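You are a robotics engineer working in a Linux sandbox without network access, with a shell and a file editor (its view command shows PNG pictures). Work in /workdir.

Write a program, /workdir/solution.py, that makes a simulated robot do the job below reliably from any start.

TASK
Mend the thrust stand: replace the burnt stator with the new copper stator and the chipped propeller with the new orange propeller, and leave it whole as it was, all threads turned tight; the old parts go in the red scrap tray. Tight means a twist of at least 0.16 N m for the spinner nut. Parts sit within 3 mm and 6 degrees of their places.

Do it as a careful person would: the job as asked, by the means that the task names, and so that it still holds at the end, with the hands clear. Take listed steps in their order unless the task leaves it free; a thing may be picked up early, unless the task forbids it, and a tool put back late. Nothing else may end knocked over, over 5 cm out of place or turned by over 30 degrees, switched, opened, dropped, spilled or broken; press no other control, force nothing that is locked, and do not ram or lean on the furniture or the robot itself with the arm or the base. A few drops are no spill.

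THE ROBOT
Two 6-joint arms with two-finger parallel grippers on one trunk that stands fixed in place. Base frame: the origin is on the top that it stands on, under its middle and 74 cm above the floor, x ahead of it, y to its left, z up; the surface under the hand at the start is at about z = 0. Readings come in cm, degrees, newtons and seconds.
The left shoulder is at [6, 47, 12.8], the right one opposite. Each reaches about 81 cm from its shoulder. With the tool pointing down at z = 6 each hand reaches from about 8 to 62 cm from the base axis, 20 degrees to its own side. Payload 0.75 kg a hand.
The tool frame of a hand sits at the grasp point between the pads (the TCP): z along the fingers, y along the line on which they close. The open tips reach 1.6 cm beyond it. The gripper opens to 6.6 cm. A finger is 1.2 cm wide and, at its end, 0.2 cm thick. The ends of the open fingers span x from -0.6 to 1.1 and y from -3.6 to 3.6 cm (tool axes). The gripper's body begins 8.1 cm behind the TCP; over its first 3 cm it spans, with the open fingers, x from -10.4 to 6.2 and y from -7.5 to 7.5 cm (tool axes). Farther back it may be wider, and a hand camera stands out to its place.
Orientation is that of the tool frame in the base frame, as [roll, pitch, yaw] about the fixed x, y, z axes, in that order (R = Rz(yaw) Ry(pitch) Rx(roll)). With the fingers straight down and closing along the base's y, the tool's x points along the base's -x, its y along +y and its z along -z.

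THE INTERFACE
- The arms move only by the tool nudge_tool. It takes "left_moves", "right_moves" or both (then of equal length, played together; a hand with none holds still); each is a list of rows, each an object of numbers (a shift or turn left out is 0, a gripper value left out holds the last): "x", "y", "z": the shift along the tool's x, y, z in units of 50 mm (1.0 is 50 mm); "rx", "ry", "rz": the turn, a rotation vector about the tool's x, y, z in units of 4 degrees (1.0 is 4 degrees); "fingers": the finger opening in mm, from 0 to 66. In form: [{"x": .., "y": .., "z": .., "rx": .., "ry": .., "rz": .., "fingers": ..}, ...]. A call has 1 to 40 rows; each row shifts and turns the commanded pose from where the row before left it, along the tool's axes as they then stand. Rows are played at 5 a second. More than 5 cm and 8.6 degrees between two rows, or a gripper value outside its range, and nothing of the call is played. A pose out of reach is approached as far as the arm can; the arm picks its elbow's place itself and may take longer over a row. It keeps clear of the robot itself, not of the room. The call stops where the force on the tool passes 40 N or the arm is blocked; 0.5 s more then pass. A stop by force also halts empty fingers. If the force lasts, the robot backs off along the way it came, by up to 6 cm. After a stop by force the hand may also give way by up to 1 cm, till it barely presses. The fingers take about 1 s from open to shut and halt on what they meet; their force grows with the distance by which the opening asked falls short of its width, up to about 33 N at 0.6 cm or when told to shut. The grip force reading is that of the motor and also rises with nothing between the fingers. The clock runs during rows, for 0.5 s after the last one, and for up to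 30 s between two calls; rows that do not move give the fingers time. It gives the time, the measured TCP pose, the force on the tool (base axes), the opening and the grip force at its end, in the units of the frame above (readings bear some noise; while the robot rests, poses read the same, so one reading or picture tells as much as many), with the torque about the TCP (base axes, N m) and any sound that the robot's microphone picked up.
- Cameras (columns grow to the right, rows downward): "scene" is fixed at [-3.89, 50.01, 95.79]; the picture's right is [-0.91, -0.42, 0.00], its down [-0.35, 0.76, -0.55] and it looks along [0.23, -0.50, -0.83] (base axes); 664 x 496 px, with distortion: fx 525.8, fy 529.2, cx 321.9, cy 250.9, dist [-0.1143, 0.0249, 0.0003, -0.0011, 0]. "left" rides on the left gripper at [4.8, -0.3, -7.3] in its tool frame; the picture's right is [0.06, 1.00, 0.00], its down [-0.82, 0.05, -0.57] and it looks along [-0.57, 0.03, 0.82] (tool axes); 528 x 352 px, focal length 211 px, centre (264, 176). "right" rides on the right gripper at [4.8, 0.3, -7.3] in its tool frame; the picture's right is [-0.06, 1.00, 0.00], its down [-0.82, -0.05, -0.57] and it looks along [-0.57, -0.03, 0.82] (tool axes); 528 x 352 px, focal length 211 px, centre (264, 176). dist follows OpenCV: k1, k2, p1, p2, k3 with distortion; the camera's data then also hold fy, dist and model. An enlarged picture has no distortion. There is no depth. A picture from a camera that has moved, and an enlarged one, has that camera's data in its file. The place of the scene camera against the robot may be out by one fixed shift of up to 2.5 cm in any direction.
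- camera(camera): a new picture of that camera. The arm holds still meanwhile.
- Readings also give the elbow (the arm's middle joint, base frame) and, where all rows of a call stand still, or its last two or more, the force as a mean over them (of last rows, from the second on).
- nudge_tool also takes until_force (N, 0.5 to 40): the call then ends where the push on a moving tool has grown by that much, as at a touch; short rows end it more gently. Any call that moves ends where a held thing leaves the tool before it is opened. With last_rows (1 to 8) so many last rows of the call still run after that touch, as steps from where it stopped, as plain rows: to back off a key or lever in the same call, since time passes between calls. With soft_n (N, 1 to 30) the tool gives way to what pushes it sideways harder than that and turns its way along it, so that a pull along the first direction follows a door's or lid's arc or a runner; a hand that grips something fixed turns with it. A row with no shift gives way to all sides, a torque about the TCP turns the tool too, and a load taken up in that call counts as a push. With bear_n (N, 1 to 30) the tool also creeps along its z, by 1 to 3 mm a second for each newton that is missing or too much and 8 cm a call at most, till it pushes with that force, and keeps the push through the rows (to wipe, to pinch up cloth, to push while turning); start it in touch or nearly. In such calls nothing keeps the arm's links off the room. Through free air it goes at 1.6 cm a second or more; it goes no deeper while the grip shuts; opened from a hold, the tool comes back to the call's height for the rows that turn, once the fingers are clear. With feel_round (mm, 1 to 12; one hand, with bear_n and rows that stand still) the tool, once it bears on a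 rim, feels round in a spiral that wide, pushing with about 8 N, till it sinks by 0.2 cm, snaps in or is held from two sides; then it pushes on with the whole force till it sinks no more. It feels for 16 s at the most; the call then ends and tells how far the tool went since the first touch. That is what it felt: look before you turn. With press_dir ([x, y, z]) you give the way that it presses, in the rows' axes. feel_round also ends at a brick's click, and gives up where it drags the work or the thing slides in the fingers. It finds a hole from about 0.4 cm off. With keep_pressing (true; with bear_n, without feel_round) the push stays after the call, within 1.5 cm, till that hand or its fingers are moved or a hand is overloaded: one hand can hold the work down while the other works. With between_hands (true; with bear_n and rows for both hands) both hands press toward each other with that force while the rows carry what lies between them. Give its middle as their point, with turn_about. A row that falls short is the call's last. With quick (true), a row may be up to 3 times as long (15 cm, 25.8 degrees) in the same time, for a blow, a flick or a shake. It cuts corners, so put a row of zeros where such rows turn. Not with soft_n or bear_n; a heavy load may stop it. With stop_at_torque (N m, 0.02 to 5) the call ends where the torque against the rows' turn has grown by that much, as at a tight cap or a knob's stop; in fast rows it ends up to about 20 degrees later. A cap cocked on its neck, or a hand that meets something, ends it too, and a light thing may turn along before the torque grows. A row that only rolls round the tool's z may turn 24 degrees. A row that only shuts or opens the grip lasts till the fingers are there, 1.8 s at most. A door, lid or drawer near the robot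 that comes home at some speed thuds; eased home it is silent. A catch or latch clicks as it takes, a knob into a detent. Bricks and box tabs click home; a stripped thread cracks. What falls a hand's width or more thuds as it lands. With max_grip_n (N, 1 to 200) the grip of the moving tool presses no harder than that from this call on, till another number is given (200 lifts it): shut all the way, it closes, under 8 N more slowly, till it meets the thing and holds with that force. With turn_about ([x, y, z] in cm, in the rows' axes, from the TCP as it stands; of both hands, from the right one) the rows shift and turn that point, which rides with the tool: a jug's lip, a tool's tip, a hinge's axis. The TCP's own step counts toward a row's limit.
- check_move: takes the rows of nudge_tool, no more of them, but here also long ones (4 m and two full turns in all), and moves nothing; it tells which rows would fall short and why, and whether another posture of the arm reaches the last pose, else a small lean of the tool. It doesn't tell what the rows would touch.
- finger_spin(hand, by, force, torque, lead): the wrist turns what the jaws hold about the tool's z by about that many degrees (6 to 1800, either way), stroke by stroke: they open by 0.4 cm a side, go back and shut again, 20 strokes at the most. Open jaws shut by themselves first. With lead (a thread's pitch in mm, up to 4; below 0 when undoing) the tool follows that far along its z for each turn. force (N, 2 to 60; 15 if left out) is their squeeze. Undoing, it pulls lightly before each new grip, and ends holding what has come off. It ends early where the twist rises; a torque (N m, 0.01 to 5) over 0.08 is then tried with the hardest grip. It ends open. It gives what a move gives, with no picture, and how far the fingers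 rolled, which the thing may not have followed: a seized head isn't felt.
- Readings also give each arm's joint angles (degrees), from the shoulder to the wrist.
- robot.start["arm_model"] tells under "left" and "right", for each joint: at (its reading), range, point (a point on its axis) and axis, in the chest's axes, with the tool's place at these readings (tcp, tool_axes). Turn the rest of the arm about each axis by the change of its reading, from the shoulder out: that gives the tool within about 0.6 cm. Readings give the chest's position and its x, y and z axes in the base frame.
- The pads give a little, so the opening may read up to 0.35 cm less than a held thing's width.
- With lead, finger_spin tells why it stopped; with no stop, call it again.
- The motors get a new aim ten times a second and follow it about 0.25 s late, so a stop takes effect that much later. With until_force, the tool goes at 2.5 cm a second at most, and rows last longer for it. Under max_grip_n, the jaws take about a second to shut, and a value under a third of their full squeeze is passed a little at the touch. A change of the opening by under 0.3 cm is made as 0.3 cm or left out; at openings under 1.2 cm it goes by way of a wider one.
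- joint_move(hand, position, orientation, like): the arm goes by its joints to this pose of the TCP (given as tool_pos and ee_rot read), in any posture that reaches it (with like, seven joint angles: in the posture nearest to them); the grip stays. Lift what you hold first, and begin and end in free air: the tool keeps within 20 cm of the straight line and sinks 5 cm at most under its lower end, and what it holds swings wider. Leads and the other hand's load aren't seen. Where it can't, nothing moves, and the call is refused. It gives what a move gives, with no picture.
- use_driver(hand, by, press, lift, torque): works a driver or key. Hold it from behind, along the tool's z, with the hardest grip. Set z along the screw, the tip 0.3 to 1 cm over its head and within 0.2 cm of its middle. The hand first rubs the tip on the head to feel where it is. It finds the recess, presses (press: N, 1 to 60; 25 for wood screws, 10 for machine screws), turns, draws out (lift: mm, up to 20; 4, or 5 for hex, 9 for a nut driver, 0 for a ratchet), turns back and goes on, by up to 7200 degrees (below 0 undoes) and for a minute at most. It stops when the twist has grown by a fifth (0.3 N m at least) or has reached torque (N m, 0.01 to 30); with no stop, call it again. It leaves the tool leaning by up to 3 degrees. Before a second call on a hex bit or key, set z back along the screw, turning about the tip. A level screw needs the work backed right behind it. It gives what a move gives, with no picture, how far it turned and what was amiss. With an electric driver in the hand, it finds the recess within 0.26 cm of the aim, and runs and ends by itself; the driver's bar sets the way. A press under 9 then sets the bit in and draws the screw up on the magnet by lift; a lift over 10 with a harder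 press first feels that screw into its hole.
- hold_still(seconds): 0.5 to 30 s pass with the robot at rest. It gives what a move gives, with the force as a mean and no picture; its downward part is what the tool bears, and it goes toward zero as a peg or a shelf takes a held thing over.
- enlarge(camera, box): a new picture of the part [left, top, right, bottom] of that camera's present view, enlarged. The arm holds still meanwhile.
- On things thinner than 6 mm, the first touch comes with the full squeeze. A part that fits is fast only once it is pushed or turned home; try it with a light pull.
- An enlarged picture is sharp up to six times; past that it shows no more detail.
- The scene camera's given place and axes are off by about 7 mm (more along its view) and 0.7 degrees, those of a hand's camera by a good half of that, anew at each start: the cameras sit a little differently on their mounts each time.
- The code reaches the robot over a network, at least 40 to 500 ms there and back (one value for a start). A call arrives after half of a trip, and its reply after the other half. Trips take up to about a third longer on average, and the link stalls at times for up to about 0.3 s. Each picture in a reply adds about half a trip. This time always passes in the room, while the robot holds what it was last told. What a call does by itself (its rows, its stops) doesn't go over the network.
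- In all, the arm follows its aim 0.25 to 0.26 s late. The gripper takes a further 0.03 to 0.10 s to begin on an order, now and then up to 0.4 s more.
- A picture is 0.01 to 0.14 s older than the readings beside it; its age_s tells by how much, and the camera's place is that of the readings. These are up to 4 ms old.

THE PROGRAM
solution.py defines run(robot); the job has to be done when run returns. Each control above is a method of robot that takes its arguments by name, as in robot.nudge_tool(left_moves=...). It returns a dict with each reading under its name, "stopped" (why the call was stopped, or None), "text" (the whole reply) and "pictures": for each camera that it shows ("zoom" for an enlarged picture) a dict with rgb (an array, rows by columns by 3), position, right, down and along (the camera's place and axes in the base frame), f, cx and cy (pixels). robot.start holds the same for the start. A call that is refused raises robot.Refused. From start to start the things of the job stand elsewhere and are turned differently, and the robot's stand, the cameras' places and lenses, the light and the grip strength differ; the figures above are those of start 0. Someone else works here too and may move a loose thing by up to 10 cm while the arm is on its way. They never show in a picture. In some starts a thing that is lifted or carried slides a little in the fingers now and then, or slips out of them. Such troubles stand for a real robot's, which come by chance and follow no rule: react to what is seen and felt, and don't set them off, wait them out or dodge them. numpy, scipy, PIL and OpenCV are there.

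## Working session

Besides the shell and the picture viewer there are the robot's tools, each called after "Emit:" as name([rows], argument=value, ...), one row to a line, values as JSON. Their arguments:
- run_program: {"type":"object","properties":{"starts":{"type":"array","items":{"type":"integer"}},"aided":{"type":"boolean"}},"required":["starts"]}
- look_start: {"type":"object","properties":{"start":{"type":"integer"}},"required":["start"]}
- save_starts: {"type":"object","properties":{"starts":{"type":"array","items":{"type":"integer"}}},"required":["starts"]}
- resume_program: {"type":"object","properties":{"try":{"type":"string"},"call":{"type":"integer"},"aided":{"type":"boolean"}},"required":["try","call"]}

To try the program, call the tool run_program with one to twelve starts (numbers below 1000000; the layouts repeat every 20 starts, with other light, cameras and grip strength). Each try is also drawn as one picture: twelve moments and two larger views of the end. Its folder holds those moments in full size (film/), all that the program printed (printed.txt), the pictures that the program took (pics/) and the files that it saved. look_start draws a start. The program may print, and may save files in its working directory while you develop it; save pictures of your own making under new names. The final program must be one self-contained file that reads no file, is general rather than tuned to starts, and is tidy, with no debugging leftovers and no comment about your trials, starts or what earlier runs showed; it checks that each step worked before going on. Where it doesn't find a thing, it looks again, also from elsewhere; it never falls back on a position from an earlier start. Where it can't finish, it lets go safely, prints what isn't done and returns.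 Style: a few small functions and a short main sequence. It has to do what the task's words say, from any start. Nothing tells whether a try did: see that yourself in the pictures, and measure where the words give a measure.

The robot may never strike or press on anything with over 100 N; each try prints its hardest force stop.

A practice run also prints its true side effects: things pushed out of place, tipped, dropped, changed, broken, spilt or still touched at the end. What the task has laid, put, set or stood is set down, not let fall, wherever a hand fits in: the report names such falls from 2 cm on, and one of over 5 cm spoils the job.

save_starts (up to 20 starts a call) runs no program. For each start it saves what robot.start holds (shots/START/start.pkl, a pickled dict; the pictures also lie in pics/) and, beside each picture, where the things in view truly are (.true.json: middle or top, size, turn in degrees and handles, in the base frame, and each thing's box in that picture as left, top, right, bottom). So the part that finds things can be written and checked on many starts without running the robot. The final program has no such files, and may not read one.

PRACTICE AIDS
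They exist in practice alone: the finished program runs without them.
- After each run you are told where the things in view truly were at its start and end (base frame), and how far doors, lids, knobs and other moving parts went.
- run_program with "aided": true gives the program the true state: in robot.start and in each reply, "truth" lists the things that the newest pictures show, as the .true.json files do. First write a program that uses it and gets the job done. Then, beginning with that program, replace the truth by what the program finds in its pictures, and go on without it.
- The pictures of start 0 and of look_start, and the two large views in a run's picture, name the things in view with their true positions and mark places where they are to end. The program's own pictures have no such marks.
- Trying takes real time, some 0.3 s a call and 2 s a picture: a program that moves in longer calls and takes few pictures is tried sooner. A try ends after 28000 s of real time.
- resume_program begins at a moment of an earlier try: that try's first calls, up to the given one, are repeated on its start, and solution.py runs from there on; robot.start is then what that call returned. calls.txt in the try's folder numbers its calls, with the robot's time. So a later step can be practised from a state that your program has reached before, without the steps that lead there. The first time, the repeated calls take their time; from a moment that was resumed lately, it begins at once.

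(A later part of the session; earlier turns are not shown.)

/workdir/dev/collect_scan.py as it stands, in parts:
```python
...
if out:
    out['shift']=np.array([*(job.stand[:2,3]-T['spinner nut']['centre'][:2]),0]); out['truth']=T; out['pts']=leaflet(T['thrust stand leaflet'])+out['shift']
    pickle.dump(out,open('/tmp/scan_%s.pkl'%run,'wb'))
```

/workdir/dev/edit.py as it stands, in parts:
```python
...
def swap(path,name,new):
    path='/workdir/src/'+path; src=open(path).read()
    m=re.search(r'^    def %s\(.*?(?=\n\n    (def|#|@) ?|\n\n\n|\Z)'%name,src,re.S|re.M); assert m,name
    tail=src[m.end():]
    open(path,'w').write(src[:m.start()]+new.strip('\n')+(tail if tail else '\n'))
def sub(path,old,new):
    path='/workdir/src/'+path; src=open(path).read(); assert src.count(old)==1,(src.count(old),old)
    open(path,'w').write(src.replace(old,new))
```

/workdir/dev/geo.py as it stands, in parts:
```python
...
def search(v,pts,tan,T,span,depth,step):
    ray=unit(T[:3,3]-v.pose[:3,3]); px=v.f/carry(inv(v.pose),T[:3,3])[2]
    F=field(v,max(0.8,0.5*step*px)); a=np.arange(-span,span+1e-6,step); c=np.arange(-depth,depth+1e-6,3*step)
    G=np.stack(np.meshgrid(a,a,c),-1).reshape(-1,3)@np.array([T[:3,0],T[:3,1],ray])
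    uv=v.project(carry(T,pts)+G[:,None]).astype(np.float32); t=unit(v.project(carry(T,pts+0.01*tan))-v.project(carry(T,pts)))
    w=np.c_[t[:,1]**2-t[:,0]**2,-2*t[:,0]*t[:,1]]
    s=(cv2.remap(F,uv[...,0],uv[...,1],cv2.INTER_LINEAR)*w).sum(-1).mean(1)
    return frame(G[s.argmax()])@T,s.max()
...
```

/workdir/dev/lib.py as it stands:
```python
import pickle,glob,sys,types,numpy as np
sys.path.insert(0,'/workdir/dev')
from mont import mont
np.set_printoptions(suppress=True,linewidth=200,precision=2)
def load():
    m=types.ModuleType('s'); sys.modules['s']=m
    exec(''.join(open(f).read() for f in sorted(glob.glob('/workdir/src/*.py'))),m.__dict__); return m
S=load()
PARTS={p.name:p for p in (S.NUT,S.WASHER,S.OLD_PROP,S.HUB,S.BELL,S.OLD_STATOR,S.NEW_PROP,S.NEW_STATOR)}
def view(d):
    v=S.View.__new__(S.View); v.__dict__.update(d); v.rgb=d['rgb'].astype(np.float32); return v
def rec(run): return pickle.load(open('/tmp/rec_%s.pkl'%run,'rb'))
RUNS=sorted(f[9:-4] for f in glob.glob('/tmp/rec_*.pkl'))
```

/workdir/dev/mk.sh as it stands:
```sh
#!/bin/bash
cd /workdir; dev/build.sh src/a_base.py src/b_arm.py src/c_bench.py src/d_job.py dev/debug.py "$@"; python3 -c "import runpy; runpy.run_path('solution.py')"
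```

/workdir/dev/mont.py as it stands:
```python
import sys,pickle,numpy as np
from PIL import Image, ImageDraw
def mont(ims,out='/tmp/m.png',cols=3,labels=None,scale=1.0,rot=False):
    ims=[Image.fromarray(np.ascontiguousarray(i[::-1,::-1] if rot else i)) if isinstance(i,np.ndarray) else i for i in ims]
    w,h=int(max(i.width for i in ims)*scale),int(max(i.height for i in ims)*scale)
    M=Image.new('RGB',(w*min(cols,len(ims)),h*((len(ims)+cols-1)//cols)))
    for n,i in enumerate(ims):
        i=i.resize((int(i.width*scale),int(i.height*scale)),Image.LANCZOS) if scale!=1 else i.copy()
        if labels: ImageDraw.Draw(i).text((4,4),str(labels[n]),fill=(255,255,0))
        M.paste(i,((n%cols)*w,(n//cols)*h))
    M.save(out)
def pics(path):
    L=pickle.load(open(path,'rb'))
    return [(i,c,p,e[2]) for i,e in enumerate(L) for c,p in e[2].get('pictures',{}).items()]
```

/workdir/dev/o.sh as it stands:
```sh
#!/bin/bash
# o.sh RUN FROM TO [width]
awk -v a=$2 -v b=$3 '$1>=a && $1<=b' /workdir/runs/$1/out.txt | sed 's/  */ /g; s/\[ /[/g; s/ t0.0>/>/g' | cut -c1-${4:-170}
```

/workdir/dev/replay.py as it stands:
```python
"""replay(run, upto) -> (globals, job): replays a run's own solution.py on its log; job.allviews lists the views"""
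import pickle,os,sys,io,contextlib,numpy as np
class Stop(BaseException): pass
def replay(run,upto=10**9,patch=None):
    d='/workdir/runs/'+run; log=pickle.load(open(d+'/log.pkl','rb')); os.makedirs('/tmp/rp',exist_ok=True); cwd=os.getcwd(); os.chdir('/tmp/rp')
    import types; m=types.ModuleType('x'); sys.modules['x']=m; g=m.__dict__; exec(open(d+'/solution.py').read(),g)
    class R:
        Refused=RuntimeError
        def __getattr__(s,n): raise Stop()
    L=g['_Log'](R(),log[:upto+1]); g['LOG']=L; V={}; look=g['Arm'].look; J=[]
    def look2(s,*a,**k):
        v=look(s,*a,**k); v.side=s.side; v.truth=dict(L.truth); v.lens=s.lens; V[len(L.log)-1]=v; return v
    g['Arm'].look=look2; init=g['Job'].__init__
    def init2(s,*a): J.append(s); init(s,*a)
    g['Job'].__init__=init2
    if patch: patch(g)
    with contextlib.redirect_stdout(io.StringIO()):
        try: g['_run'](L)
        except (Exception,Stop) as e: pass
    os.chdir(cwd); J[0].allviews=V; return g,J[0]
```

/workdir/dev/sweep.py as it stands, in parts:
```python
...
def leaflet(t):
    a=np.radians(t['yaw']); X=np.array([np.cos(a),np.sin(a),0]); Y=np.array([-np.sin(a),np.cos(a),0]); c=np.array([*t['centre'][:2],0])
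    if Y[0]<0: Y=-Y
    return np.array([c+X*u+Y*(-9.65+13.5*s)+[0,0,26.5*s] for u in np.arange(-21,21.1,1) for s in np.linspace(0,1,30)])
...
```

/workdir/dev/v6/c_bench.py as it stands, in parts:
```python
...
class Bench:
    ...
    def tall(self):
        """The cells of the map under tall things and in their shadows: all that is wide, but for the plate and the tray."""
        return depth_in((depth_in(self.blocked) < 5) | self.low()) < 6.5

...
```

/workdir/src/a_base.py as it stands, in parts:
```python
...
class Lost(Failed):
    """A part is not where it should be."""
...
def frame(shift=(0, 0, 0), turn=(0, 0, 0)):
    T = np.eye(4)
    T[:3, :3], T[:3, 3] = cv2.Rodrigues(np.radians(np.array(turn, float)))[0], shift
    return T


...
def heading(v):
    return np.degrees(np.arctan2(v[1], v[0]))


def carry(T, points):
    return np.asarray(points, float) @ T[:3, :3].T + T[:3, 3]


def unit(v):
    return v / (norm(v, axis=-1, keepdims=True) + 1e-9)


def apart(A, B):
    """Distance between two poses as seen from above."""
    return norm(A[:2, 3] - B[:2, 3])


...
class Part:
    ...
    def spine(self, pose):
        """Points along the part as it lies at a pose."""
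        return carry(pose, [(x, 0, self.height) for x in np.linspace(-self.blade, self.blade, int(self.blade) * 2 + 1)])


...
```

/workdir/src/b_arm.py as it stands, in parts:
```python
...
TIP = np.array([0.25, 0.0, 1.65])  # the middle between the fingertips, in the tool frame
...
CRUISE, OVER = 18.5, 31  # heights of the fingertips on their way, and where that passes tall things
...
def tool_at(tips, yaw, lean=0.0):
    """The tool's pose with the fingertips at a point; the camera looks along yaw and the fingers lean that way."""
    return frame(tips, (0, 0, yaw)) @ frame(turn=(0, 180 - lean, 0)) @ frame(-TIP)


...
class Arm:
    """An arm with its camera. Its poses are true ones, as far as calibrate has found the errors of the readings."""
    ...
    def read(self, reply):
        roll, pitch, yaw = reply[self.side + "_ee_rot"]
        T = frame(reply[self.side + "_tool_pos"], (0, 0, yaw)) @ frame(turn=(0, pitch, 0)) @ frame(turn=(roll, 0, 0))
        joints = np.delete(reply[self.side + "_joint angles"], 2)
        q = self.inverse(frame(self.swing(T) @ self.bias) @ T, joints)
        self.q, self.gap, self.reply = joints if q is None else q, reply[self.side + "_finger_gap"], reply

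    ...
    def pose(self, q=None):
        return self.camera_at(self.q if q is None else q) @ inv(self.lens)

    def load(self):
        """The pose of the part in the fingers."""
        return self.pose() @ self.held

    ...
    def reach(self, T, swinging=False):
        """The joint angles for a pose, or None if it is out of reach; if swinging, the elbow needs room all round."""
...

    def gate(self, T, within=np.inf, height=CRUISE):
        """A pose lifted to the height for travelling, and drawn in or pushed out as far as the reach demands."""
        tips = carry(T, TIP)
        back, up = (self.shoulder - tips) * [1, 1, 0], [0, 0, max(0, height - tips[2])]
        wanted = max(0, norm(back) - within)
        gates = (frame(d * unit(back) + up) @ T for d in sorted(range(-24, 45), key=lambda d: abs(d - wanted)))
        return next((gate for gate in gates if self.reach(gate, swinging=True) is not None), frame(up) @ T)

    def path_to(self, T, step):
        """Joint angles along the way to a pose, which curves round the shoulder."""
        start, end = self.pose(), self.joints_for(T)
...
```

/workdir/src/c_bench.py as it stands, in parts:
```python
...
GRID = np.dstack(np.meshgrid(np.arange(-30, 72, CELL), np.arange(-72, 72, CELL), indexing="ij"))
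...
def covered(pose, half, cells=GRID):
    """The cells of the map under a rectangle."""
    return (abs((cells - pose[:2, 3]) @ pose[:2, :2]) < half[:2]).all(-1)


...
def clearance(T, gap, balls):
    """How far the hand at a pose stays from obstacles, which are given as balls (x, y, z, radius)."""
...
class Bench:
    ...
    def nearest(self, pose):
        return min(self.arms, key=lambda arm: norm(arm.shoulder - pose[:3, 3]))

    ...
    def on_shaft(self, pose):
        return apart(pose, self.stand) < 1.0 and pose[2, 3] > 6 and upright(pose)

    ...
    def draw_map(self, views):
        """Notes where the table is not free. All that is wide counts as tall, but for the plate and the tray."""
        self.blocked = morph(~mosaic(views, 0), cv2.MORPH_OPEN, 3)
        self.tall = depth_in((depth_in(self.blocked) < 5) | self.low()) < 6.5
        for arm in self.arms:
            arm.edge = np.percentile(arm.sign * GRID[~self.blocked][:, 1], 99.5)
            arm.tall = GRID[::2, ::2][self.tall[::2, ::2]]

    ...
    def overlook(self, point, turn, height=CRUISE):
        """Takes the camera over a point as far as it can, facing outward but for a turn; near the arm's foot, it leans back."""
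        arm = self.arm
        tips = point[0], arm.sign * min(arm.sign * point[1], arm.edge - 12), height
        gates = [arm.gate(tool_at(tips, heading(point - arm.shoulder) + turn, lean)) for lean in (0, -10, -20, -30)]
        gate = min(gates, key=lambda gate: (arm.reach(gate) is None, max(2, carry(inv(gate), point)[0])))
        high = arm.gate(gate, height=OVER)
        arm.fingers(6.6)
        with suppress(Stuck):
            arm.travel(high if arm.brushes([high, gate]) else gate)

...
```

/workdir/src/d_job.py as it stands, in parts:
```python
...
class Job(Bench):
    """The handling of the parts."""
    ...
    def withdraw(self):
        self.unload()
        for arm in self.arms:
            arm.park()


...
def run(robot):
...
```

```bash
cd /workdir; dev/o.sh 025_start165 300 345 210 | head -50; head -c 700 runs/025_start165/printed.txt; grep -n "Stuck" -B4 runs/025_start164/out.txt | sed 's/  */ /g; s/\[ /[/g' | cut -c1-200
```

```text
 302 inspect motor bell <[34.06 -40.60 3.99] 0.1 t0.3> 0.700 0.900 1.500 -> <[34.08 -40.58 3.93] -10.4 t0.3> score 0.45 truth [35.10 -41.00 4.05] yaw -59.0 tilt 180
 304 settle <[33.96 -40.29 3.26] 99.6 t1.2> 0.200 0.500 -> None miss [0.04 -0.01 -0.05] tilt 0.2 F [0.8, -0.4, 2.8]
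 307 inspect motor bell <[34.00 -40.50 0.00] 0.0> 1.200 -> <[34.11 -40.53 -0.08] 11.7> score 0.56 truth [35.10 -40.90 0.15] yaw -48.0 tilt 179
 307 set_down -> True 
 307 > scrap burnt stator t=
 307 plan burnt stator <[37.00 23.00 0.40] 90.0> (left, right) -> (left, <[-0.16 0.29 2.82] -60.0 t20.0>) 
 311 sight_shaft burnt stator -> True score 0.51 d [-0.04 0.02 0.00]
 315 settle <[28.73 -7.21 9.42] -59.4 t20.0> -> None miss [0.04 0.06 0.09] tilt 0.7 F [2.5, -6.8, -2.0]
 316 shut_on burnt stator -> None at <[28.86 -7.42 7.94] -59.1 t20.5> gap 4.08 F [3.3, -6.8, -0.5] M 0.0
 318 inspect burnt stator <[28.71 -7.45 15.65] 0.5 t0.4> 0.700 0.900 1.500 -> <[28.83 -7.54 15.63] 0.5 t0.6> score 0.68 truth [30.00 -8.00 6.60] yaw -90.0 tilt 0
 318 > set_down tray_spot t=
 321 still_free <[37.00 23.00 0.40] 90.0> -> True 
 324 inspect burnt stator <[37.15 22.89 4.67] 90.5 t0.5> 0.700 0.900 1.500 -> <[37.11 22.89 4.62] 90.5 t0.3> score 0.68 truth [30.00 -8.00 6.60] yaw -90.0 tilt 0
 326 settle <[36.56 22.74 3.37] 30.1 t20.8> 0.200 0.500 -> None miss [0.04 0.05 -0.06] tilt 0.1 F [0.0, 0.7, 4.2]
 329 inspect burnt stator <[37.00 23.00 0.40] 90.0> 1.200 -> <[37.06 23.08 0.40] 90.0> score 0.74 truth [30.00 -8.00 6.60] yaw -90.0 tilt 0
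 329 set_down -> True 
 329 > mount new copper stator t=
 329 plan new copper stator <[28.94 -7.52 6.60] 0.6> (left, right) -> (right, <[0.69 0.40 2.65] 30.0 t20.0>) 
 336 plan new copper stator <[28.94 -7.52 6.60] 0.6> (left, right) -> (right, <[0.69 0.40 2.65] 30.0 t20.0>) 
 339 plan new copper stator <[28.94 -7.52 6.60] 0.6> (left, right) -> (right, <[0.52 0.90 2.57] 60.0 t30.0>) 
 342 plan new copper stator <[28.94 -7.52 6.60] 0.6> (left, right) -> (right, <[0.52 0.90 2.57] 60.0 t30.0>) 
 345 plan new copper stator <[28.94 -7.52 6.60] 0.6> (left, right) -> (right, <[1.04 0.00 2.57] -0.0 t30.0>) 
   [call 256 nudge_tool stopped: stopped in row 7 (right hand): the held thing left the tool; the commanded pose is now the measured one]
Trying again: the motor bell has slipped from the fingers
   [call 335 nudge_tool stopped: stopped in row 15 (right hand): the force on the tool passed its limit at 40 N (the readings are from after the stop); the commanded pose is now the measured one]
   [call 336 nudge_tool stopped: stopped in row 4 (right hand): the force on the tool passed its limit at 40 N (the readings are from after the stop); the commanded pose is now the measured one]
Trying again: the right hand is stopped on its way
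   [call 338 nudge_tool stopped: stopped in row 4 (right hand)
```

View /workdir/runs/025_start165/film.png

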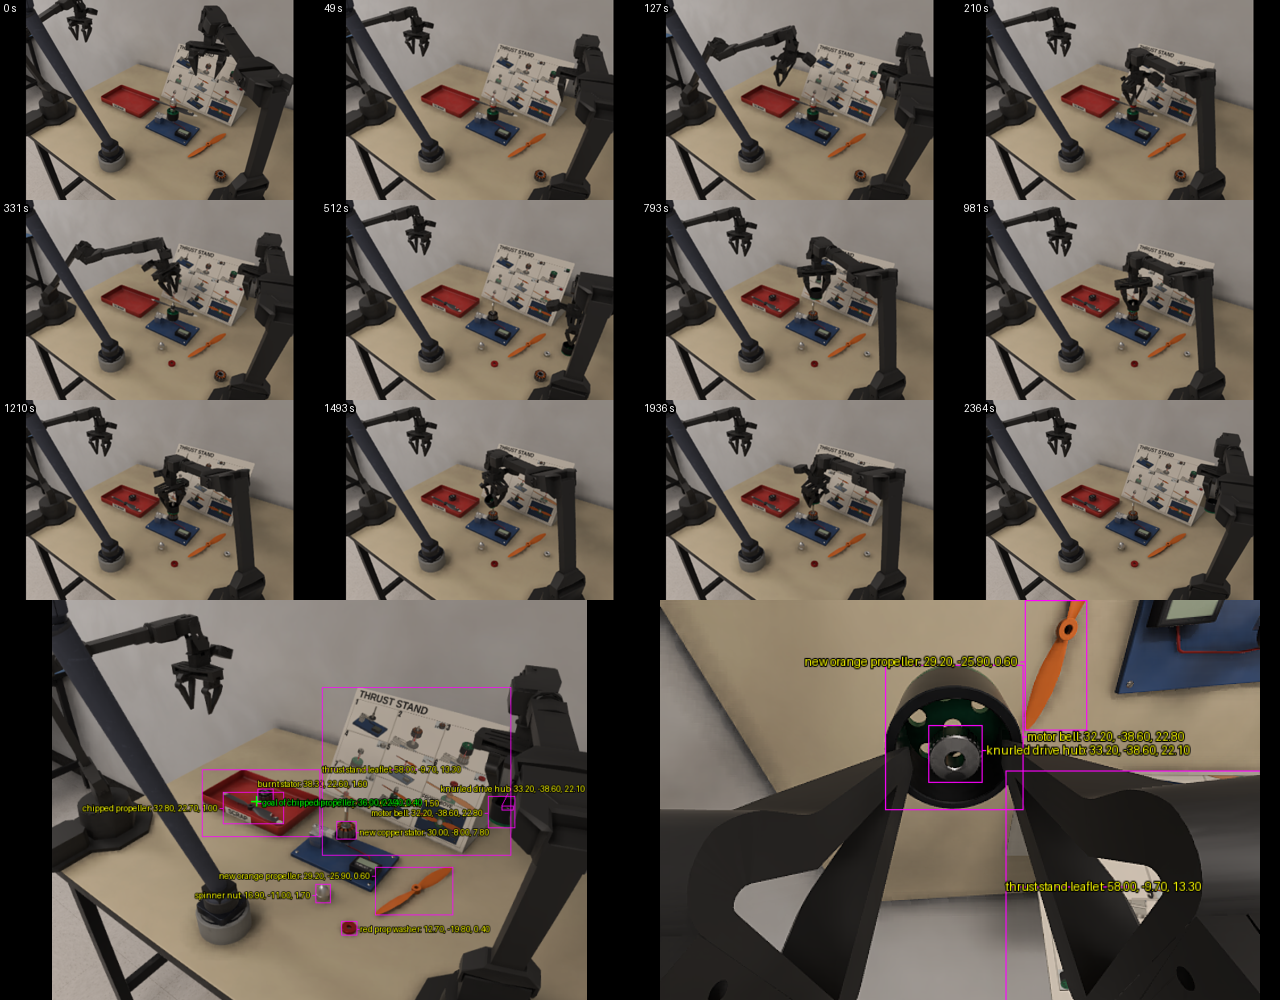

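```bash
cd /workdir && cat > dev/slipstat.py <<'E'
import glob,pickle,re,numpy as np,os
n=0
for d in sorted(glob.glob('runs/0*')):
    r=int(d[5:8])
    if r<13 or r in(21,) or not os.path.exists(d+'/out.txt'): continue
    n+=1
    T=open(d+'/out.txt').read().split('\n'); seen=set()
    hits=[(int(l.split()[0]),re.search(r"the (.*) has slipped",l)[1]) for l in T if 'has slipped' in l]
    hits=sorted(set(hits))
    if not hits: continue
    L=pickle.load(open(d+'/log.pkl','rb'))
    for c,name in hits:
        def tr(i): return next((t for t in (L[i][2].get('truth') or []) if t['name']==name and 'centre' in t),None)
        before=next((tr(i) for i in range(c-1,0,-1) if tr(i) and L[i][0]!='nudge_tool'),None)
        after=next((tr(i) for i in range(c+1,min(len(L),c+40)) if tr(i) and L[i][0]!='nudge_tool'),None)
        side='left' if 'left_moves' in L[c][1] else 'right'
        print(d[5:],c,name,'tool',L[c][2].get(side+'_tool_pos'),'before',before and before['centre'],'after',after and (after['centre'],after.get('tilt')))
print(n,'runs')
E
python3 dev/slipstat.py; python3 - <<'E'
import pickle
L=pickle.load(open('/workdir/runs/025_start165/log.pkl','rb'))
for i in range(330,358): 
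    r=L[i][2]
    if 'right_tool_pos' in r: print(i,r.get('right_tool_pos'),r.get('right_ee_rot'),r.get('right_joint angles'),r.get('right_force'),(r.get('stopped') or '')[:45])
E
dev/o.sh 025_start165 345 366 200;  dev/o.sh 025_start165 250 300 200 | head -24
```

```text
016_start101 328 new copper stator tool [41.72, -34.53, 11.44] before [41.5, -34.5, 2.9] after ([42.4, -31.7, 1.2], 0)
017_start100 458 red prop washer tool [24.32, -27.96, 8.93] before [24.6, -27.1, 2.2] after ([23.8, -27.2, 0.4], 0)
019_start113 171 spinner nut tool [35.48, 4.49, 15.77] before [35.0, 2.0, 15.6] after ([35.0, 2.0, 15.6], 0)
019_start114 281 motor bell tool [15.69, -17.26, 7.5] before [19.2, -17.8, 18.8] after ([16.3, -16.1, 1.7], 0)
020_start114 418 motor bell tool [14.89, -17.8, 12.72] before [15.7, -18.5, 3.7] after ([15.3, -17.5, 1.7], 0)
020_start140 253 motor bell tool [6.32, -17.13, 5.24] before [5.2, -16.5, 5.4] after ([4.7, -14.0, 1.7], 0)
020_start141 262 motor bell tool [16.12, -10.46, 7.48] before [14.1, -4.9, 1.7] after ([14.1, -4.9, 1.7], 0)
020_start147 244 motor bell tool [36.14, -9.0, 20.58] before [34.9, -8.1, 17.1] after ([35.5, -8.4, 12.1], 51)
023_start18 287 motor bell tool [28.58, -7.02, 20.58] before [29.4, -8.2, 13.7] after ([29.5, -7.7, 12.1], 51)
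024_start160 195 red prop washer tool [29.75, -10.78, 19.98] before [30.0, -7.9, 15.3] after ([39.5, -3.1, 0.4], 0)
025_start165 256 motor bell tool [2.95, -18.29, 8.02] before [6.4, -19.3, 18.9] after ([13.0, -15.8, 1.7], 180)
86 runs
330 [35.11, -40.33, 8.73] [-175.9, -1.0, -85.6] [14.0, -6.9, 0.0, 126.1, -2.0, 56.9, -79.5] [1.4, 0.4, -1.5] 
331 [35.12, -40.33, 8.74] [-175.8, -1.0, -85.6] [14.0, -6.9, 0.0, 126.1, -2.0, 56.9, -79.5] [1.6, 0.7, -0.7] 
332 [35.11, -40.34, 8.75] [-175.8, -1.0, -85.6] [14.0, -6.9, 0.0, 126.1, -2.0, 56.9, -79.5] [1.4, 0.2, -1.2] 
333 [35.08, -40.26, 20.38] [-175.8, -1.3, -85.9] [14.4, -13.8, 0.0, 109.6, -2.1, 80.2, -79.5] [0.6, -1.0, -3.7] 
334 [35.01, -40.38, 32.81] [-175.7, -1.4, -86.5] [14.4, -11.5, 0.0, 83.3, -2.3, 104.2, -79.9] [-5.5, -2.3, -6.4] 
335 [25.38, -65.16, 32.93] [-168.9, -5.6, -102.0] [-44.0, -22.7, 0.0, 93.9, 1.2, 96.4, -122.4] [-4.1, 2.9, -6.3] stopped in row 15 (right hand): the force on 
336 [24.55, -65.15, 33.0] [-167.9, -6.3, -96.6] [-46.7, -24.4, 0.0, 95.3, 3.0, 95.8, -130.1] [-4.6, 5.6, -5.7] stopped in row 4 (right hand): the force on t
337 [24.58, -65.15, 33.04] [-168.0, -6.3, -96.6] [-46.6, -24.3, 0.0, 95.1, 2.9, 96.0, -130.0] [-3.1, 2.2, -2.0] 
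338 [23.74, -65.2, 33.15] [-167.1, -7.0, -91.7] [-49.5, -25.8, 0.0, 96.2, 4.9, 95.7, -137.5] [-4.1, 2.5, -5.9] stopped in row 4 (right hand): the force on t
339 [22.72, -65.2, 33.38] [-166.0, -7.6, -89.0] [-52.9, -27.3, 0.0, 97.0, 6.9, 95.9, -143.4] [-4.7, 3.4, -5.6] stopped in row 4 (right hand): the force on t
340 [22.76, -65.2, 33.4] [-166.0, -7.5, -89.0] [-52.9, -27.2, 0.0, 96.9, 6.9, 95.9, -143.3] [-3.0, 2.7, -5.0] 
341 [20.97, -65.93, 34.33] [-159.7, 5.6, -129.5] [-62.1, -29.9, 0.0, 98.0, 12.6, 94.8, -108.7] [-3.0, 2.7, -3.2] stopped in row 11 (right hand): the force on 
342 [20.72, -65.19, 34.79] [-158.8, 11.3, -138.1] [-64.8, -31.9, 0.0, 99.2, 16.2, 94.7, -100.7] [-2.1, 1.9, -3.1] stopped in row 6 (right hand): the arm was bl
343 [20.75, -65.21, 34.8] [-158.8, 11.2, -137.9] [-64.7, -31.9, 0.0, 99.1, 16.2, 94.7, -100.8] [-0.8, 1.3, -3.0] 
344 [20.54, -64.53, 35.32] [-159.1, 17.6, -147.7] [-67.6, -33.8, 0.0, 100.1, 19.8, 94.7, -91.7] [-0.4, 0.3, 0.1] stopped in row 6 (right hand): the force on t
345 [20.42, -64.14, 35.82] [-161.3, 23.3, -158.2] [-69.8, -35.2, 0.0, 100.7, 22.5, 94.6, -81.9] [-1.6, 0.2, 0.7] stopped in row 6 (right hand): the force on t
346 [20.45, -64.14, 35.81] [-161.3, 23.2, -158.1] [-69.8, -35.2, 0.0, 100.7, 22.5, 94.5, -82.0] [-0.8, 1.6, -1.1] 
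347 [18.4, -64.62, 35.42] [-160.2, 15.9, -151.3] [-71.8, -34.9, 0.0, 99.9, 18.4, 97.1, -92.5] [-0.4, 5.2, -2.1] stopped in row 4 (right hand): the force on t
348 [17.25, -65.01, 35.29] [-159.6, 11.6, -147.7] [-72.9, -35.0, 0.0, 99.7, 16.0, 97.7, -98.5] [-0.8, -1.4, 1.0] stopped in row 4 (right hand): the force on t
349 [17.28, -65.03, 35.29] [-159.5, 11.7, -147.7] [-72.9, -35.0, 0.0, 99.7, 16.0, 97.6, -98.5] [0.0, 2.2, 1.9] 
350 [15.33, -66.21, 34.95] [-156.2, 4.5, -138.5] [-78.4, -36.0, 0.0, 101.2, 15.3, 95.6, -114.9] [-3.8, 3.9, 0.5] stopped in row 5 (right hand): the force on t
351 [13.97, -66.94, 34.66] [-155.0, -2.0, -129.5] [-82.3, -36.7, 0.0, 102.4, 15.3, 94.0, -129.5] [-1.6, 4.2, -4.5] stopped in row 4 (right hand): the force on t
352 [14.01, -66.92, 34.68] [-155.0, -1.9, -129.7] [-82.2, -36.7, 0.0, 102.4, 15.3, 94.0, -129.2] [-2.3, 3.4, -2.5] 
353 [14.18, -66.93, 34.79] [-155.7, -1.8, -129.4] [-81.2, -36.1, 0.0, 101.6, 14.7, 94.6, -128.5] [-12.2, 31.8, -18.5] 
354 [17.45, -36.27, 32.21] [-178.2, -7.6, -144.4] [44.0, -29.9, 0.0, 100.0, -0.8, 117.8, 7.9] [0.3, 0.2, 2.9] 
355 [17.03, -35.98, 20.17] [-178.6, -6.5, -143.7] [45.4, -34.5, 0.0, 126.2, -0.3, 95.0, 9.0] [4.4, 3.7, 2.4] 
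356 [16.54, -35.65, 6.1] [-179.3, -7.4, -143.0] [46.5, -24.1, 0.0, 147.9, 0.6, 63.7, 9.0] [-0.6, 0.7, 4.0] 
 345 plan new copper stator <[28.94 -7.52 6.60] 0.6> (left, right) -> (right, <[1.04 0.00 2.57] -0.0 t30.0>) 
 348 plan new copper stator <[28.94 -7.52 6.60] 0.6> (left, right) -> (right, <[0.90 0.52 2.57] 30.0 t30.0>) 
 351 plan new copper stator <[28.94 -7.52 6.60] 0.6> (left, right) -> (right, <[0.46 0.27 2.68] 30.0 t10.0>) 
 357 inspect new copper stator <[15.46 -36.16 -0.31] 12.6> 1.200 -> <[15.31 -36.07 -0.08] 13.3> score 0.55 truth [16.30 -36.50 0.00] yaw -48.0 tilt 0
 359 inspect new copper stator <[15.31 -36.07 -0.08] 13.3> 0.500 -> <[15.31 -36.04 -0.08] 12.9> score 0.52 truth [16.30 -36.50 0.00] yaw -48.0 tilt 0
 360 settle <[15.70 -35.68 2.60] 42.9 t10.0> -> None miss [-0.02 0.05 -0.14] tilt 0.5 F [-0.1, 0.9, 4.0]
 361 shut_on new copper stator -> None at <[15.25 -36.02 0.80] 43.3 t10.0> gap 4.08 F [2.9, 1.2, 12.2] M -0.02
 363 inspect new copper stator <[15.31 -36.05 1.84] 12.4 t0.2> 0.700 0.900 1.500 -> <[15.36 -35.96 1.88] 12.7 t1.6> score 0.55 truth [16.30 -36.50 0.00] yaw -48.0 tilt 0
 363 > slide_on seat t=
 251 inspect motor bell <[28.90 -7.48 14.85] 0.6 t0.3> 0.700 0.900 1.500 -> <[28.91 -7.52 14.82] -0.4 t0.2> score 0.74 truth [29.90 -8.00 14.85] yaw -90.0 tilt 0
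 251 > set_down free_spot t=
 251 free_spot motor bell -> <[2.50 -19.00 0.00] 0.0> 
 254 still_free <[2.50 -19.00 0.00] 0.0> -> True 
 256 ! set_down Lost('the motor bell has slipped from the fingers')
 256 > find_again motor bell t=435.5
 271 > find motor bell (view, view, view) t=
 271 sightings motor bell (view, view, view) <[2.62 -18.99 0.00] 0.0> -> (<[12.00 -14.50 0.00] 0.0>) 
 274 inspect motor bell <[12.00 -14.50 0.00] 0.0> 1.600 -> <[11.93 -15.37 0.04] -23.1> score 0.56 truth [13.00 -15.80 0.05] yaw -53.0 tilt 180
 274 free_spot motor bell -> <[2.50 -19.00 0.00] 0.0> 
 274 plan motor bell <[2.50 -19.00 0.00] 0.0> (left, right) -> (right, <[0.00 0.25 3.25] 90.0>) 
 278 inspect motor bell <[11.93 -15.37 0.04] -23.1> 1.200 -> <[11.84 -15.35 0.01] -5.6> score 0.55 truth [13.00 -15.80 0.05] yaw -53.0 tilt 180
 282 inspect motor bell <[11.84 -15.35 0.01] -5.6> 0.500 -> <[11.78 -15.39 -0.02] 5.8> score 0.57 truth [13.00 -15.80 0.05] yaw -53.0 tilt 180
 284 settle <[11.76 -15.14 3.23] 95.8> -> None miss [0.01 -0.04 -0.01] tilt 0.5 F [0.1, 0.6, 2.3]
 285 shut_on motor bell -> None at <[11.75 -15.46 1.57] 95.4 t0.6> gap 5.12 F [-0.4, 2.5, 7.8] M -0.02
 287 inspect motor bell <[11.77 -15.45 1.84] 5.6 t0.3> 0.700 0.900 1.500 -> <[11.82 -15.44 1.93] 6.1 t0.1> score 0.46 truth [13.00 -15.80 1.95] yaw -53.0 tilt 180
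 287 > set_down free_spot t=
 287 free_spot motor bell -> <[2.50 -19.00 0.00] 0.0> 
 292 still_free <[2.50 -19.00 0.00] 0.0> -> False 
 292 free_spot motor bell -> <[36.00 -36.50 0.00] 0.0> 
 297 still_free <[36.00 -36.50 0.00] 0.0> -> False 
 297 free_spot motor bell -> <[34.00 -40.50 0.00] 0.0> 
 299 still_free <[34.00 -40.50 0.00] 0.0> -> True 
```

```bash
cd /workdir && cat dev/sweep.py; grep -n "plan\|set_down\|slide_on\|> " runs/025_start164/out.txt | grep -B3 -A3 "free_spot\|xx" | head -0; python3 - <<'E'
import re
T=open('/workdir/runs/025_start164/out.txt').read().split('\n')
for i,l in enumerate(T):
    if ' plan ' in l and ' plan ' in T[i+1] or ' plan ' in l and ' plan ' in T[i-1]: print(re.sub(' +',' ',l)[:200])
E
```

```text
"""sweep.py RUN...: least distance of hand and load from the true leaflet along the commanded paths; pickles the maps"""
import sys; sys.path.insert(0,'/workdir/dev')
import pickle,numpy as np
from replay import replay
def leaflet(t):
    a=np.radians(t['yaw']); X=np.array([np.cos(a),np.sin(a),0]); Y=np.array([-np.sin(a),np.cos(a),0]); c=np.array([*t['centre'][:2],0])
    if Y[0]<0: Y=-Y
    return np.array([c+X*u+Y*(-9.65+13.5*s)+[0,0,26.5*s] for u in np.arange(-21,21.1,1) for s in np.linspace(0,1,30)])
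def one(run):
    P=[]
    def patch(g):
        f=g['Arm'].follow
        def f2(s,path,*a,**k):
            for q in path: P.append((len(g['LOG'].log),s.pose(q),s.gap,s.part.spine(s.pose(q)@s.held) if s.part and s.held is not None else None,s.side))
            return f(s,path,*a,**k)
        g['Arm'].follow=f2
    g,job=replay(run,patch=patch)
    L=pickle.load(open('/workdir/runs/%s/log.pkl'%run,'rb'))
    t=[t for e in L[:110] for t in e[2].get('truth') or [] if 'leaflet' in t['name'] and 'centre' in t][0]
    s=[t for e in L[:110] for t in e[2].get('truth') or [] if 'spinner' in t['name'] and 'centre' in t][0]
    pts=leaflet(t)+[*(job.stand[:2,3]-s['centre'][:2]),0]; balls=np.c_[pts,np.zeros(len(pts))]
    R={}
    for n,T,gap,sp,side in P:
        d=g['clearance'](T,gap,balls)
        if sp is not None: d=min(d,np.linalg.norm(sp[:,None]-pts,axis=-1).min()-1)
        R[n]=min(R.get(n,(99,)),(round(float(d),1),n,side[0],T[:3,3].round().tolist()))
    pickle.dump(dict(blocked=job.blocked,stand=job.stand,tray=job.tray,pts=pts,heights=0),open('/tmp/map_%s.pkl'%run,'wb'))
    return run,sorted(R.values())[:3]
if __name__=='__main__':
    from multiprocessing import Pool
    for r in Pool(2,maxtasksperchild=1).imap(one,sys.argv[1:]): print(*r,flush=True)
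 410 plan motor bell <[10.61 -8.45 6.80] -1.3 t0.0> (left, right) -> (right, <[-0.00 -0.80 3.25] -90.0 t20.0>) 
 415 plan motor bell <[10.61 -8.45 6.80] -1.3 t0.0> (left, right) -> (right, <[ 0.25 0.00 3.25] -0.0 t0.0>) 
```

```bash
cd /workdir && cat > dev/mkstate.py <<'E'
"""mkstate.py RUN...: replays up to the end of explore and pickles the bench's state in /tmp/state_RUN.pkl"""
import sys; sys.path.insert(0,'/workdir/dev')
import pickle,numpy as np
from replay import replay,Stop
from sweep import leaflet
def one(run):
    def patch(g):
        e=g['Job'].explore
        def e2(s): e(s); raise Stop()
        g['Job'].explore=e2
    g,J=replay(run,patch=patch); L=g['LOG'].log
    T={}
    for e in L:
        for t in e[2].get('truth') or []:
            if 'centre' in t: T.setdefault(t['name'],t)
    shift=np.r_[J.stand[:2,3]-T['spinner nut']['centre'][:2],0]
    st=dict(start=L[0][2],stand=J.stand,tray=J.tray,blocked=J.blocked,tall=J.tall,places={p.name:v for p,v in J.places.items()},leaflet=leaflet(T['thrust stand leaflet'])+shift if 'thrust stand leaflet' in T else None,
        arms=[{k:getattr(a,k) for k in('q','aim','error','lens','bias','tall')} for a in J.arms])
    pickle.dump(st,open('/tmp/state_%02d.pkl'%(int(run.split('start')[1])%20),'wb')); return run,st['leaflet'] is not None
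if __name__=='__main__':
    from multiprocessing import Pool
    for r in Pool(2,maxtasksperchild=1).imap(one,sys.argv[1:]): print(*r,end='; ',flush=True)
E
time python3 dev/mkstate.py 025_start16{0,1,2,3,4,5,6,7,8,9} 025_start17{0,1} 024_start15{2,3,4,5,6,7,8,9}
```

```text
025_start160 True; 025_start161 True; 025_start162 True; 025_start163 True; 025_start164 True; 025_start165 True; 025_start166 True; 025_start167 True; 025_start168 True; 025_start169 True; 025_start170 True; 025_start171 True; 024_start152 True; 024_start153 True; 024_start154 True; 024_start155 True; 024_start156 True; 024_start157 True; 024_start158 True; 024_start159 True; 
real	2m14.585s
user	4m10.179s
sys	0m13.045s
```

```bash
cd /workdir && cat > dev/dry.py <<'E'
"""dry.py SEEDS: kinematic dry runs of the whole job on the recorded maps, with parts moved and dropped at random"""
import sys; sys.path.insert(0,'/workdir/dev')
import pickle,io,contextlib,numpy as np,time
from lib import S,PARTS
from numpy.linalg import norm,inv
BODY=np.array([(x,y,z) for x in(-10.4,6.2) for y in(-7.5,7.5) for z in(-8.1,-11)])*[1,.8,1]
def one(arg):
    lay,seed=arg; st=pickle.load(open('/tmp/state_%02d.pkl'%lay,'rb')); rng=np.random.default_rng(seed*100+lay)
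    class R: start=st['start']; Refused=RuntimeError
    J=S.Job(R()); J.stand,J.tray,J.blocked=st['stand'],st['tray'],st['blocked'].copy(); J.places={PARTS[k]:v for k,v in st['places'].items()}
    mos=S.mosaic; full=J.blocked.copy()
    for p in(S.NEW_PROP,S.NEW_STATOR): full|=S.covered(J.places[p],p.half*[1,1])
    S.mosaic=lambda *a,**k:~full; J.draw_map([]); S.mosaic=mos; J.blocked=st['blocked'].copy()
    for a,d in zip(J.arms,st['arms']):
        for k in('q','aim','error','lens','bias'): setattr(a,k,d[k])
        J.seen[a]=J.stand
    wall=S.GRID[~J.blocked][:,1].min()-0.5; notes=[]; step=['']; worst={}
    lf=np.c_[st['leaflet'],np.zeros(len(st['leaflet']))]
    def note(k,d,T):
        if d<worst.get(k,(99,))[0]: worst[k]=(round(float(d),1),step[0],T[:3,3].round().astype(int).tolist())
    A=S.Arm
    def follow(s,path,free=True):
        for q in path:
            T=s.pose(q); sp=s.part.spine(T@s.held) if s.part else np.empty((0,3))
            pts=np.vstack([S.carry(T,BODY),S.carry(T,[S.TIP]),sp]); note('wall',pts[:,1].min()-wall,T)
            d=S.clearance(T,s.gap,lf)
            if len(sp): d=min(d,S.cdist(sp,lf[:,:3]).min()-1); note('load-pole',S.cdist(sp,S.POLE).min()-2.3,T)
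            note('leaflet',d,T); note('pole',S.clearance(T,s.gap,np.c_[S.POLE,np.full(len(S.POLE),2.3)]),T)
            note('limit',np.minimum(q-S.LOW,S.HIGH-q).min()+5,T)
            if len(sp)>1 and S.apart(T@s.held,J.stand)>3:
                top=max([14.2]+[p[2,3]+k.height for k,p in J.places.items() if J.on_shaft(p) and k is not s.part]); note('blade-shaft',S.cdist(sp-[0,0,.5],[[*J.stand[:2,3],z] for z in np.arange(7,top+.1,.5)]).min()-1,T)
            if len(sp)>1: note('blade-table',sp[:,2].min()+.5,T)
        s.q=s.aim=path[-1]; return True
    A.follow=follow
    def fingers(s,gap): s.part=None; s.gap=gap
    def shut(s,part): s.part=part; s.gap=part.width
    def roll(s,to,*a,**k): s.q=s.aim=np.r_[s.q[:5],-s.sign*to]; s.reply=dict(stopped='torque'); return True
    A.fingers,A.shut_on,A.roll=fingers,shut,roll; A.look=lambda s,*a,**k:None
    truth=dict(J.places); moved=set()
    def displace(part,around,r):
        taken=J.blocked|J.taken(part)
        for _ in range(200):
            a=rng.uniform(0,6.28); p=S.frame((*(around[:2,3]+rng.uniform(3,r)*np.array([np.cos(a),np.sin(a)])),0),(0,0,S.heading(around[:3,0])+rng.uniform(-30,30)))
            if not (taken&S.covered(p,part.half+1.5)).any() and -28<p[0,3]<70: truth[part]=p; notes.append('%s->%s'%(part.name.split()[-1],p[:2,3].round().astype(int))); return
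        truth[part]=J.places[part]
    def inspect(part,pose,*a,**k):
        if J.arm.part is part:
            if seed and part not in moved and rng.random()<0.04 and not J.on_shaft(pose) and pose[2,3]>1:
                moved.add(part); J.arm.part=None; displace(part,pose,14); raise S.Lost('slip')
            return pose
        if a[0]==1.2 and pose is J.places[part] and step[0].startswith('mount') and seed and part not in moved and rng.random()<0.3:
            moved.add(part); displace(part,pose,10); return None
        return pose
    J.inspect=inspect; J.sight_shaft=lambda *a:True; J.still_free=lambda *a:True; J.confirm_hanging=lambda:False
    J.sightings=lambda part,*a:[truth[part]]; cos=J.confirm_on_shaft; J.confirm_on_shaft=lambda part:J.on_shaft(J.places[part]) and cos(part) and not lost[0]
    lost=[False]; fa=J.find_again
    def fa2(part):
        lost[0]=True
        try: fa(part)
        finally: lost[0]=False
    J.find_again=fa2
    off=iter([True,False]+[False]*99); J.comes_off=lambda:next(off) if step[0].startswith('mount') and next(off) is None else not step[0].startswith('mount')
    out=io.StringIO(); ok=True
    with contextlib.redirect_stdout(out):
        try:
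            J.arm=J.nearest(J.places[S.NEW_STATOR])
            for act,part in S.STEPS:
                step[0]=act+' '+part.name.split()[-1]; getattr(J,act)(part)
            J.withdraw()
        except S.Failed as e: ok=False; print('FAILED',step[0],e)
    lim=dict(wall=2,leaflet=1.5,pole=1.0,limit=3.5); lim.update({'load-pole':1,'blade-shaft':0.5,'blade-table':0.8})
    bad={k:v for k,v in worst.items() if v[0]<lim[k]}
    tr=[l.replace('Trying again: ','') for l in out.getvalue().split('\n') if l and 'moved' not in l and 'slip' not in l]
    return lay,seed,bad,tr[:2]+tr[2:][-1:],notes
if __name__=='__main__':
    from multiprocessing import Pool
    a,b=map(int,sys.argv[1:3]); lays=list(map(int,sys.argv[3:])) or range(20); n=0
    for r in Pool(2,maxtasksperchild=1).imap(one,[(l,s) for s in range(a,b) for l in lays]):
        n+=1
        if r[2] or r[3]: print(*r,flush=True)
    print(n,'runs')
E
time timeout 570 python3 dev/dry.py 0 2
```

```text
0 0 {} ['FAILED mount nut the spinner nut does not come off'] []
1 0 {} ['FAILED mount nut the spinner nut does not come off'] []
2 0 {} ['FAILED mount nut the spinner nut does not come off'] []
3 0 {} ['FAILED mount nut the spinner nut does not come off'] []
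4 0 {'limit': (2.0, 'mount bell', [18, -19, 32])} ['the right hand cannot reach its goal', 'FAILED mount nut the spinner nut does not come off'] []
5 0 {'wall': (-8.7, 'mount stator', [9, -71, 33])} ['FAILED mount nut the spinner nut does not come off'] []
6 0 {} ['FAILED mount nut the spinner nut does not come off'] []
7 0 {} ['FAILED mount nut the spinner nut does not come off'] []
8 0 {} ['FAILED mount nut the spinner nut does not come off'] []
9 0 {} ['FAILED mount nut the spinner nut does not come off'] []
10 0 {} ['FAILED mount nut the spinner nut does not come off'] []
11 0 {} ['FAILED mount nut the spinner nut does not come off'] []
12 0 {'limit': (3.2, 'mount nut', [34, 1, 20])} ['FAILED mount nut the spinner nut does not come off'] []
13 0 {} ['FAILED mount nut the spinner nut does not come off'] []
14 0 {'limit': (2.0, 'mount propeller', [20, -40, 32])} ['FAILED mount nut the spinner nut does not come off'] []
15 0 {} ['FAILED mount nut the spinner nut does not come off'] []
16 0 {} ['FAILED mount nut the spinner nut does not come off'] []
17 0 {} ['FAILED mount nut the spinner nut does not come off'] []
18 0 {} ['FAILED mount nut the spinner nut does not come off'] []
19 0 {} ['FAILED mount nut the spinner nut does not come off'] []
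0 1 {} ['FAILED mount nut the spinner nut does not come off'] []
1 1 {} ['FAILED mount nut the spinner nut does not come off'] ['stator->[ 49 -40]', 'propeller->[ 21 -28]', 'nut->[13 -7]']
2 1 {} ['FAILED mount nut the spinner nut does not come off'] ['propeller->[ 23 -33]']
3 1 {} ['FAILED mount nut the spinner nut does not come off'] ['bell->[ 9 19]', 'hub->[18  3]', 'propeller->[ 27 -15]', 'washer->[20 22]']
4 1 {'limit': (2.0, 'mount bell', [18, -19, 32])} ['the right hand cannot reach its goal', 'FAILED mount nut the spinner nut does not come off'] ['propeller->[ -5 -20]', 'washer->[ 27 -39]']
5 1 {'wall': (-8.7, 'mount stator', [9, -71, 33]), 'limit': (2.0, 'mount stator', [14, -38, 32])} ['FAILED mount nut the spinner nut does not come off'] ['stator->[ 15 -31]', 'washer->[ 10 -24]']
6 1 {'pole': (0.5, 'mount bell', [5, 13, 20])} ['FAILED mount nut the spinner nut does not come off'] ['bell->[ 5 13]', 'washer->[17 -4]', 'nut->[10 17]']
7 1 {} ['FAILED mount nut the spinner nut does not come off'] ['stator->[ 15 -19]', 'washer->[ 19 -17]', 'nut->[21 -1]']
8 1 {} ['FAILED mount nut the spinner nut does not come off'] ['bell->[ 46 -29]', 'hub->[ 40 -26]', 'washer->[ 24 -17]', 'nut->[23  2]']
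9 1 {'wall': (1.9, 'mount propeller', [36, -55, 20])} ['FAILED mount nut the spinner nut does not come off'] ['propeller->[ 35 -55]', 'washer->[ 17 -25]']
10 1 {} ['FAILED mount nut the spinner nut does not come off'] ['stator->[ 8 -9]', 'nut->[ 38 -24]']
11 1 {} ['FAILED mount nut the spinner nut does not come off'] ['stator->[ 12 -21]', 'hub->[ 1 24]', 'propeller->[13 -1]']
12 1 {'limit': (3.2, 'mount nut', [34, 1, 20])} ['FAILED mount nut the spinner nut does not come off'] ['washer->[20 16]', 'hub->[16 20]']
13 1 {} ['FAILED mount nut the spinner nut does not come off'] ['stator->[ 41 -28]', 'washer->[14 13]']
14 1 {'limit': (2.0, 'mount propeller', [20, -40, 32])} ['FAILED mount nut the spinner nut does not come off'] ['stator->[ 28 -25]', 'washer->[14 -4]']
15 1 {} ['FAILED mount nut the spinner nut does not come off'] ['washer->[ 21 -25]', 'nut->[ 27 -31]']
real	9m30.015s
user	17m28.316s
sys	0m24.743s
```

```bash
cd /workdir && python3 - <<'E'
import sys; sys.path.insert(0,'dev')
from edit import *
swap('b_arm.py','gate','''
    def gate(self, T, within=np.inf, height=CRUISE):
        """A pose lifted to the height for travelling, and drawn in, pushed out or set more upright as the reach demands."""
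        tips, tilt = carry(T, TIP), np.degrees(np.cross(T[:3, 2], (0, 0, -1)))
        back, lifted = (self.shoulder - tips) * [1, 1, 0], np.maximum(tips, [-np.inf, -np.inf, height])
        wanted = max(0, norm(back) - within)
        ways = sorted(product(range(-24, int(norm(back)) - 8), (0, 0.3, 0.6, 1)), key=lambda way: abs(way[0] - wanted) + 40 * way[1])
        gates = (frame(lifted + d * unit(back), share * tilt) @ frame(-tips) @ T for d, share in ways)
        return next((gate for gate in gates if self.reach(gate, swinging=True) is not None), frame(lifted - tips) @ T)
''')
sub('c_bench.py','''            arm.tall = GRID[::2, ::2][self.tall[::2, ::2]]''','''            arm.tall = GRID[::2, ::2][(self.tall & (norm(GRID - arm.shoulder[:2], axis=-1) > 22))[::2, ::2]]''')
sub('c_bench.py','''key=lambda gate: (arm.reach(gate) is None, max(2, carry(inv(gate), point)[0])))''','''key=lambda gate: max(2, carry(inv(gate), point)[0]))''')
s=open('dev/dry.py').read()
import re
s=re.sub(r"    off=iter.*\n","    J.comes_off=lambda:not step[0].startswith('mount')\n    J.unscrew0=J.unscrew\n",s)
s=s.replace("J.comes_off=lambda:not step[0].startswith('mount')\n    J.unscrew0=J.unscrew","J.comes_off=lambda:not step[0].startswith('mount'); J.tight_at=14")
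open('dev/dry.py','w').write(s)
E
cat > dev/t_gate.py <<'E'
import pickle,sys; sys.path.insert(0,'dev')
from lib import *
import types
old=types.ModuleType('o'); sys.modules['o']=old; exec(''.join(open('dev/v7/'+f).read() for f in('a_base.py','b_arm.py')),old.__dict__)
st=pickle.load(open('/tmp/state_05.pkl','rb'))
class R: start=st['start']
a=S.Arm(R(),'right'); o=old.Arm(R(),'right')
d=lambda T:'%s l%2.0f %s'%(S.carry(T,S.TIP).round(),np.degrees(np.arccos(min(1,-T[2,2]))),'!' if a.reach(T) is None else '')
for side in S.SCAN_LINES:
  for x,lean in ((41,0),(30,0),(19,0),(8,0),(-3,0),(-3,-20)):
    T=S.tool_at((x,-side,30),0,lean); A,B=o.gate(T),a.gate(T)
    if abs(A-B).max()>.01: print('scan',side,x,lean,d(A),d(B))
for sx,sy in ((10,-8),(25,-2),(30,-8),(35,-3),(35,2)):
  for turn,lean,dist in S.VIEWPOINTS:
    T=S.tool_at((sx,sy,0),S.heading(np.array([sx,sy,0])-a.shoulder)+turn,lean)@S.frame((0,0,-dist)); A,B=o.gate(T),a.gate(T)
    if abs(A-B).max()>.01: print('cal',sx,sy,turn,lean,d(A),d(B))
E
python3 dev/t_gate.py; (timeout 3000 python3 dev/dry.py 0 5 > /tmp/dry.txt 2>&1 &)
```

```text
(no output)
```

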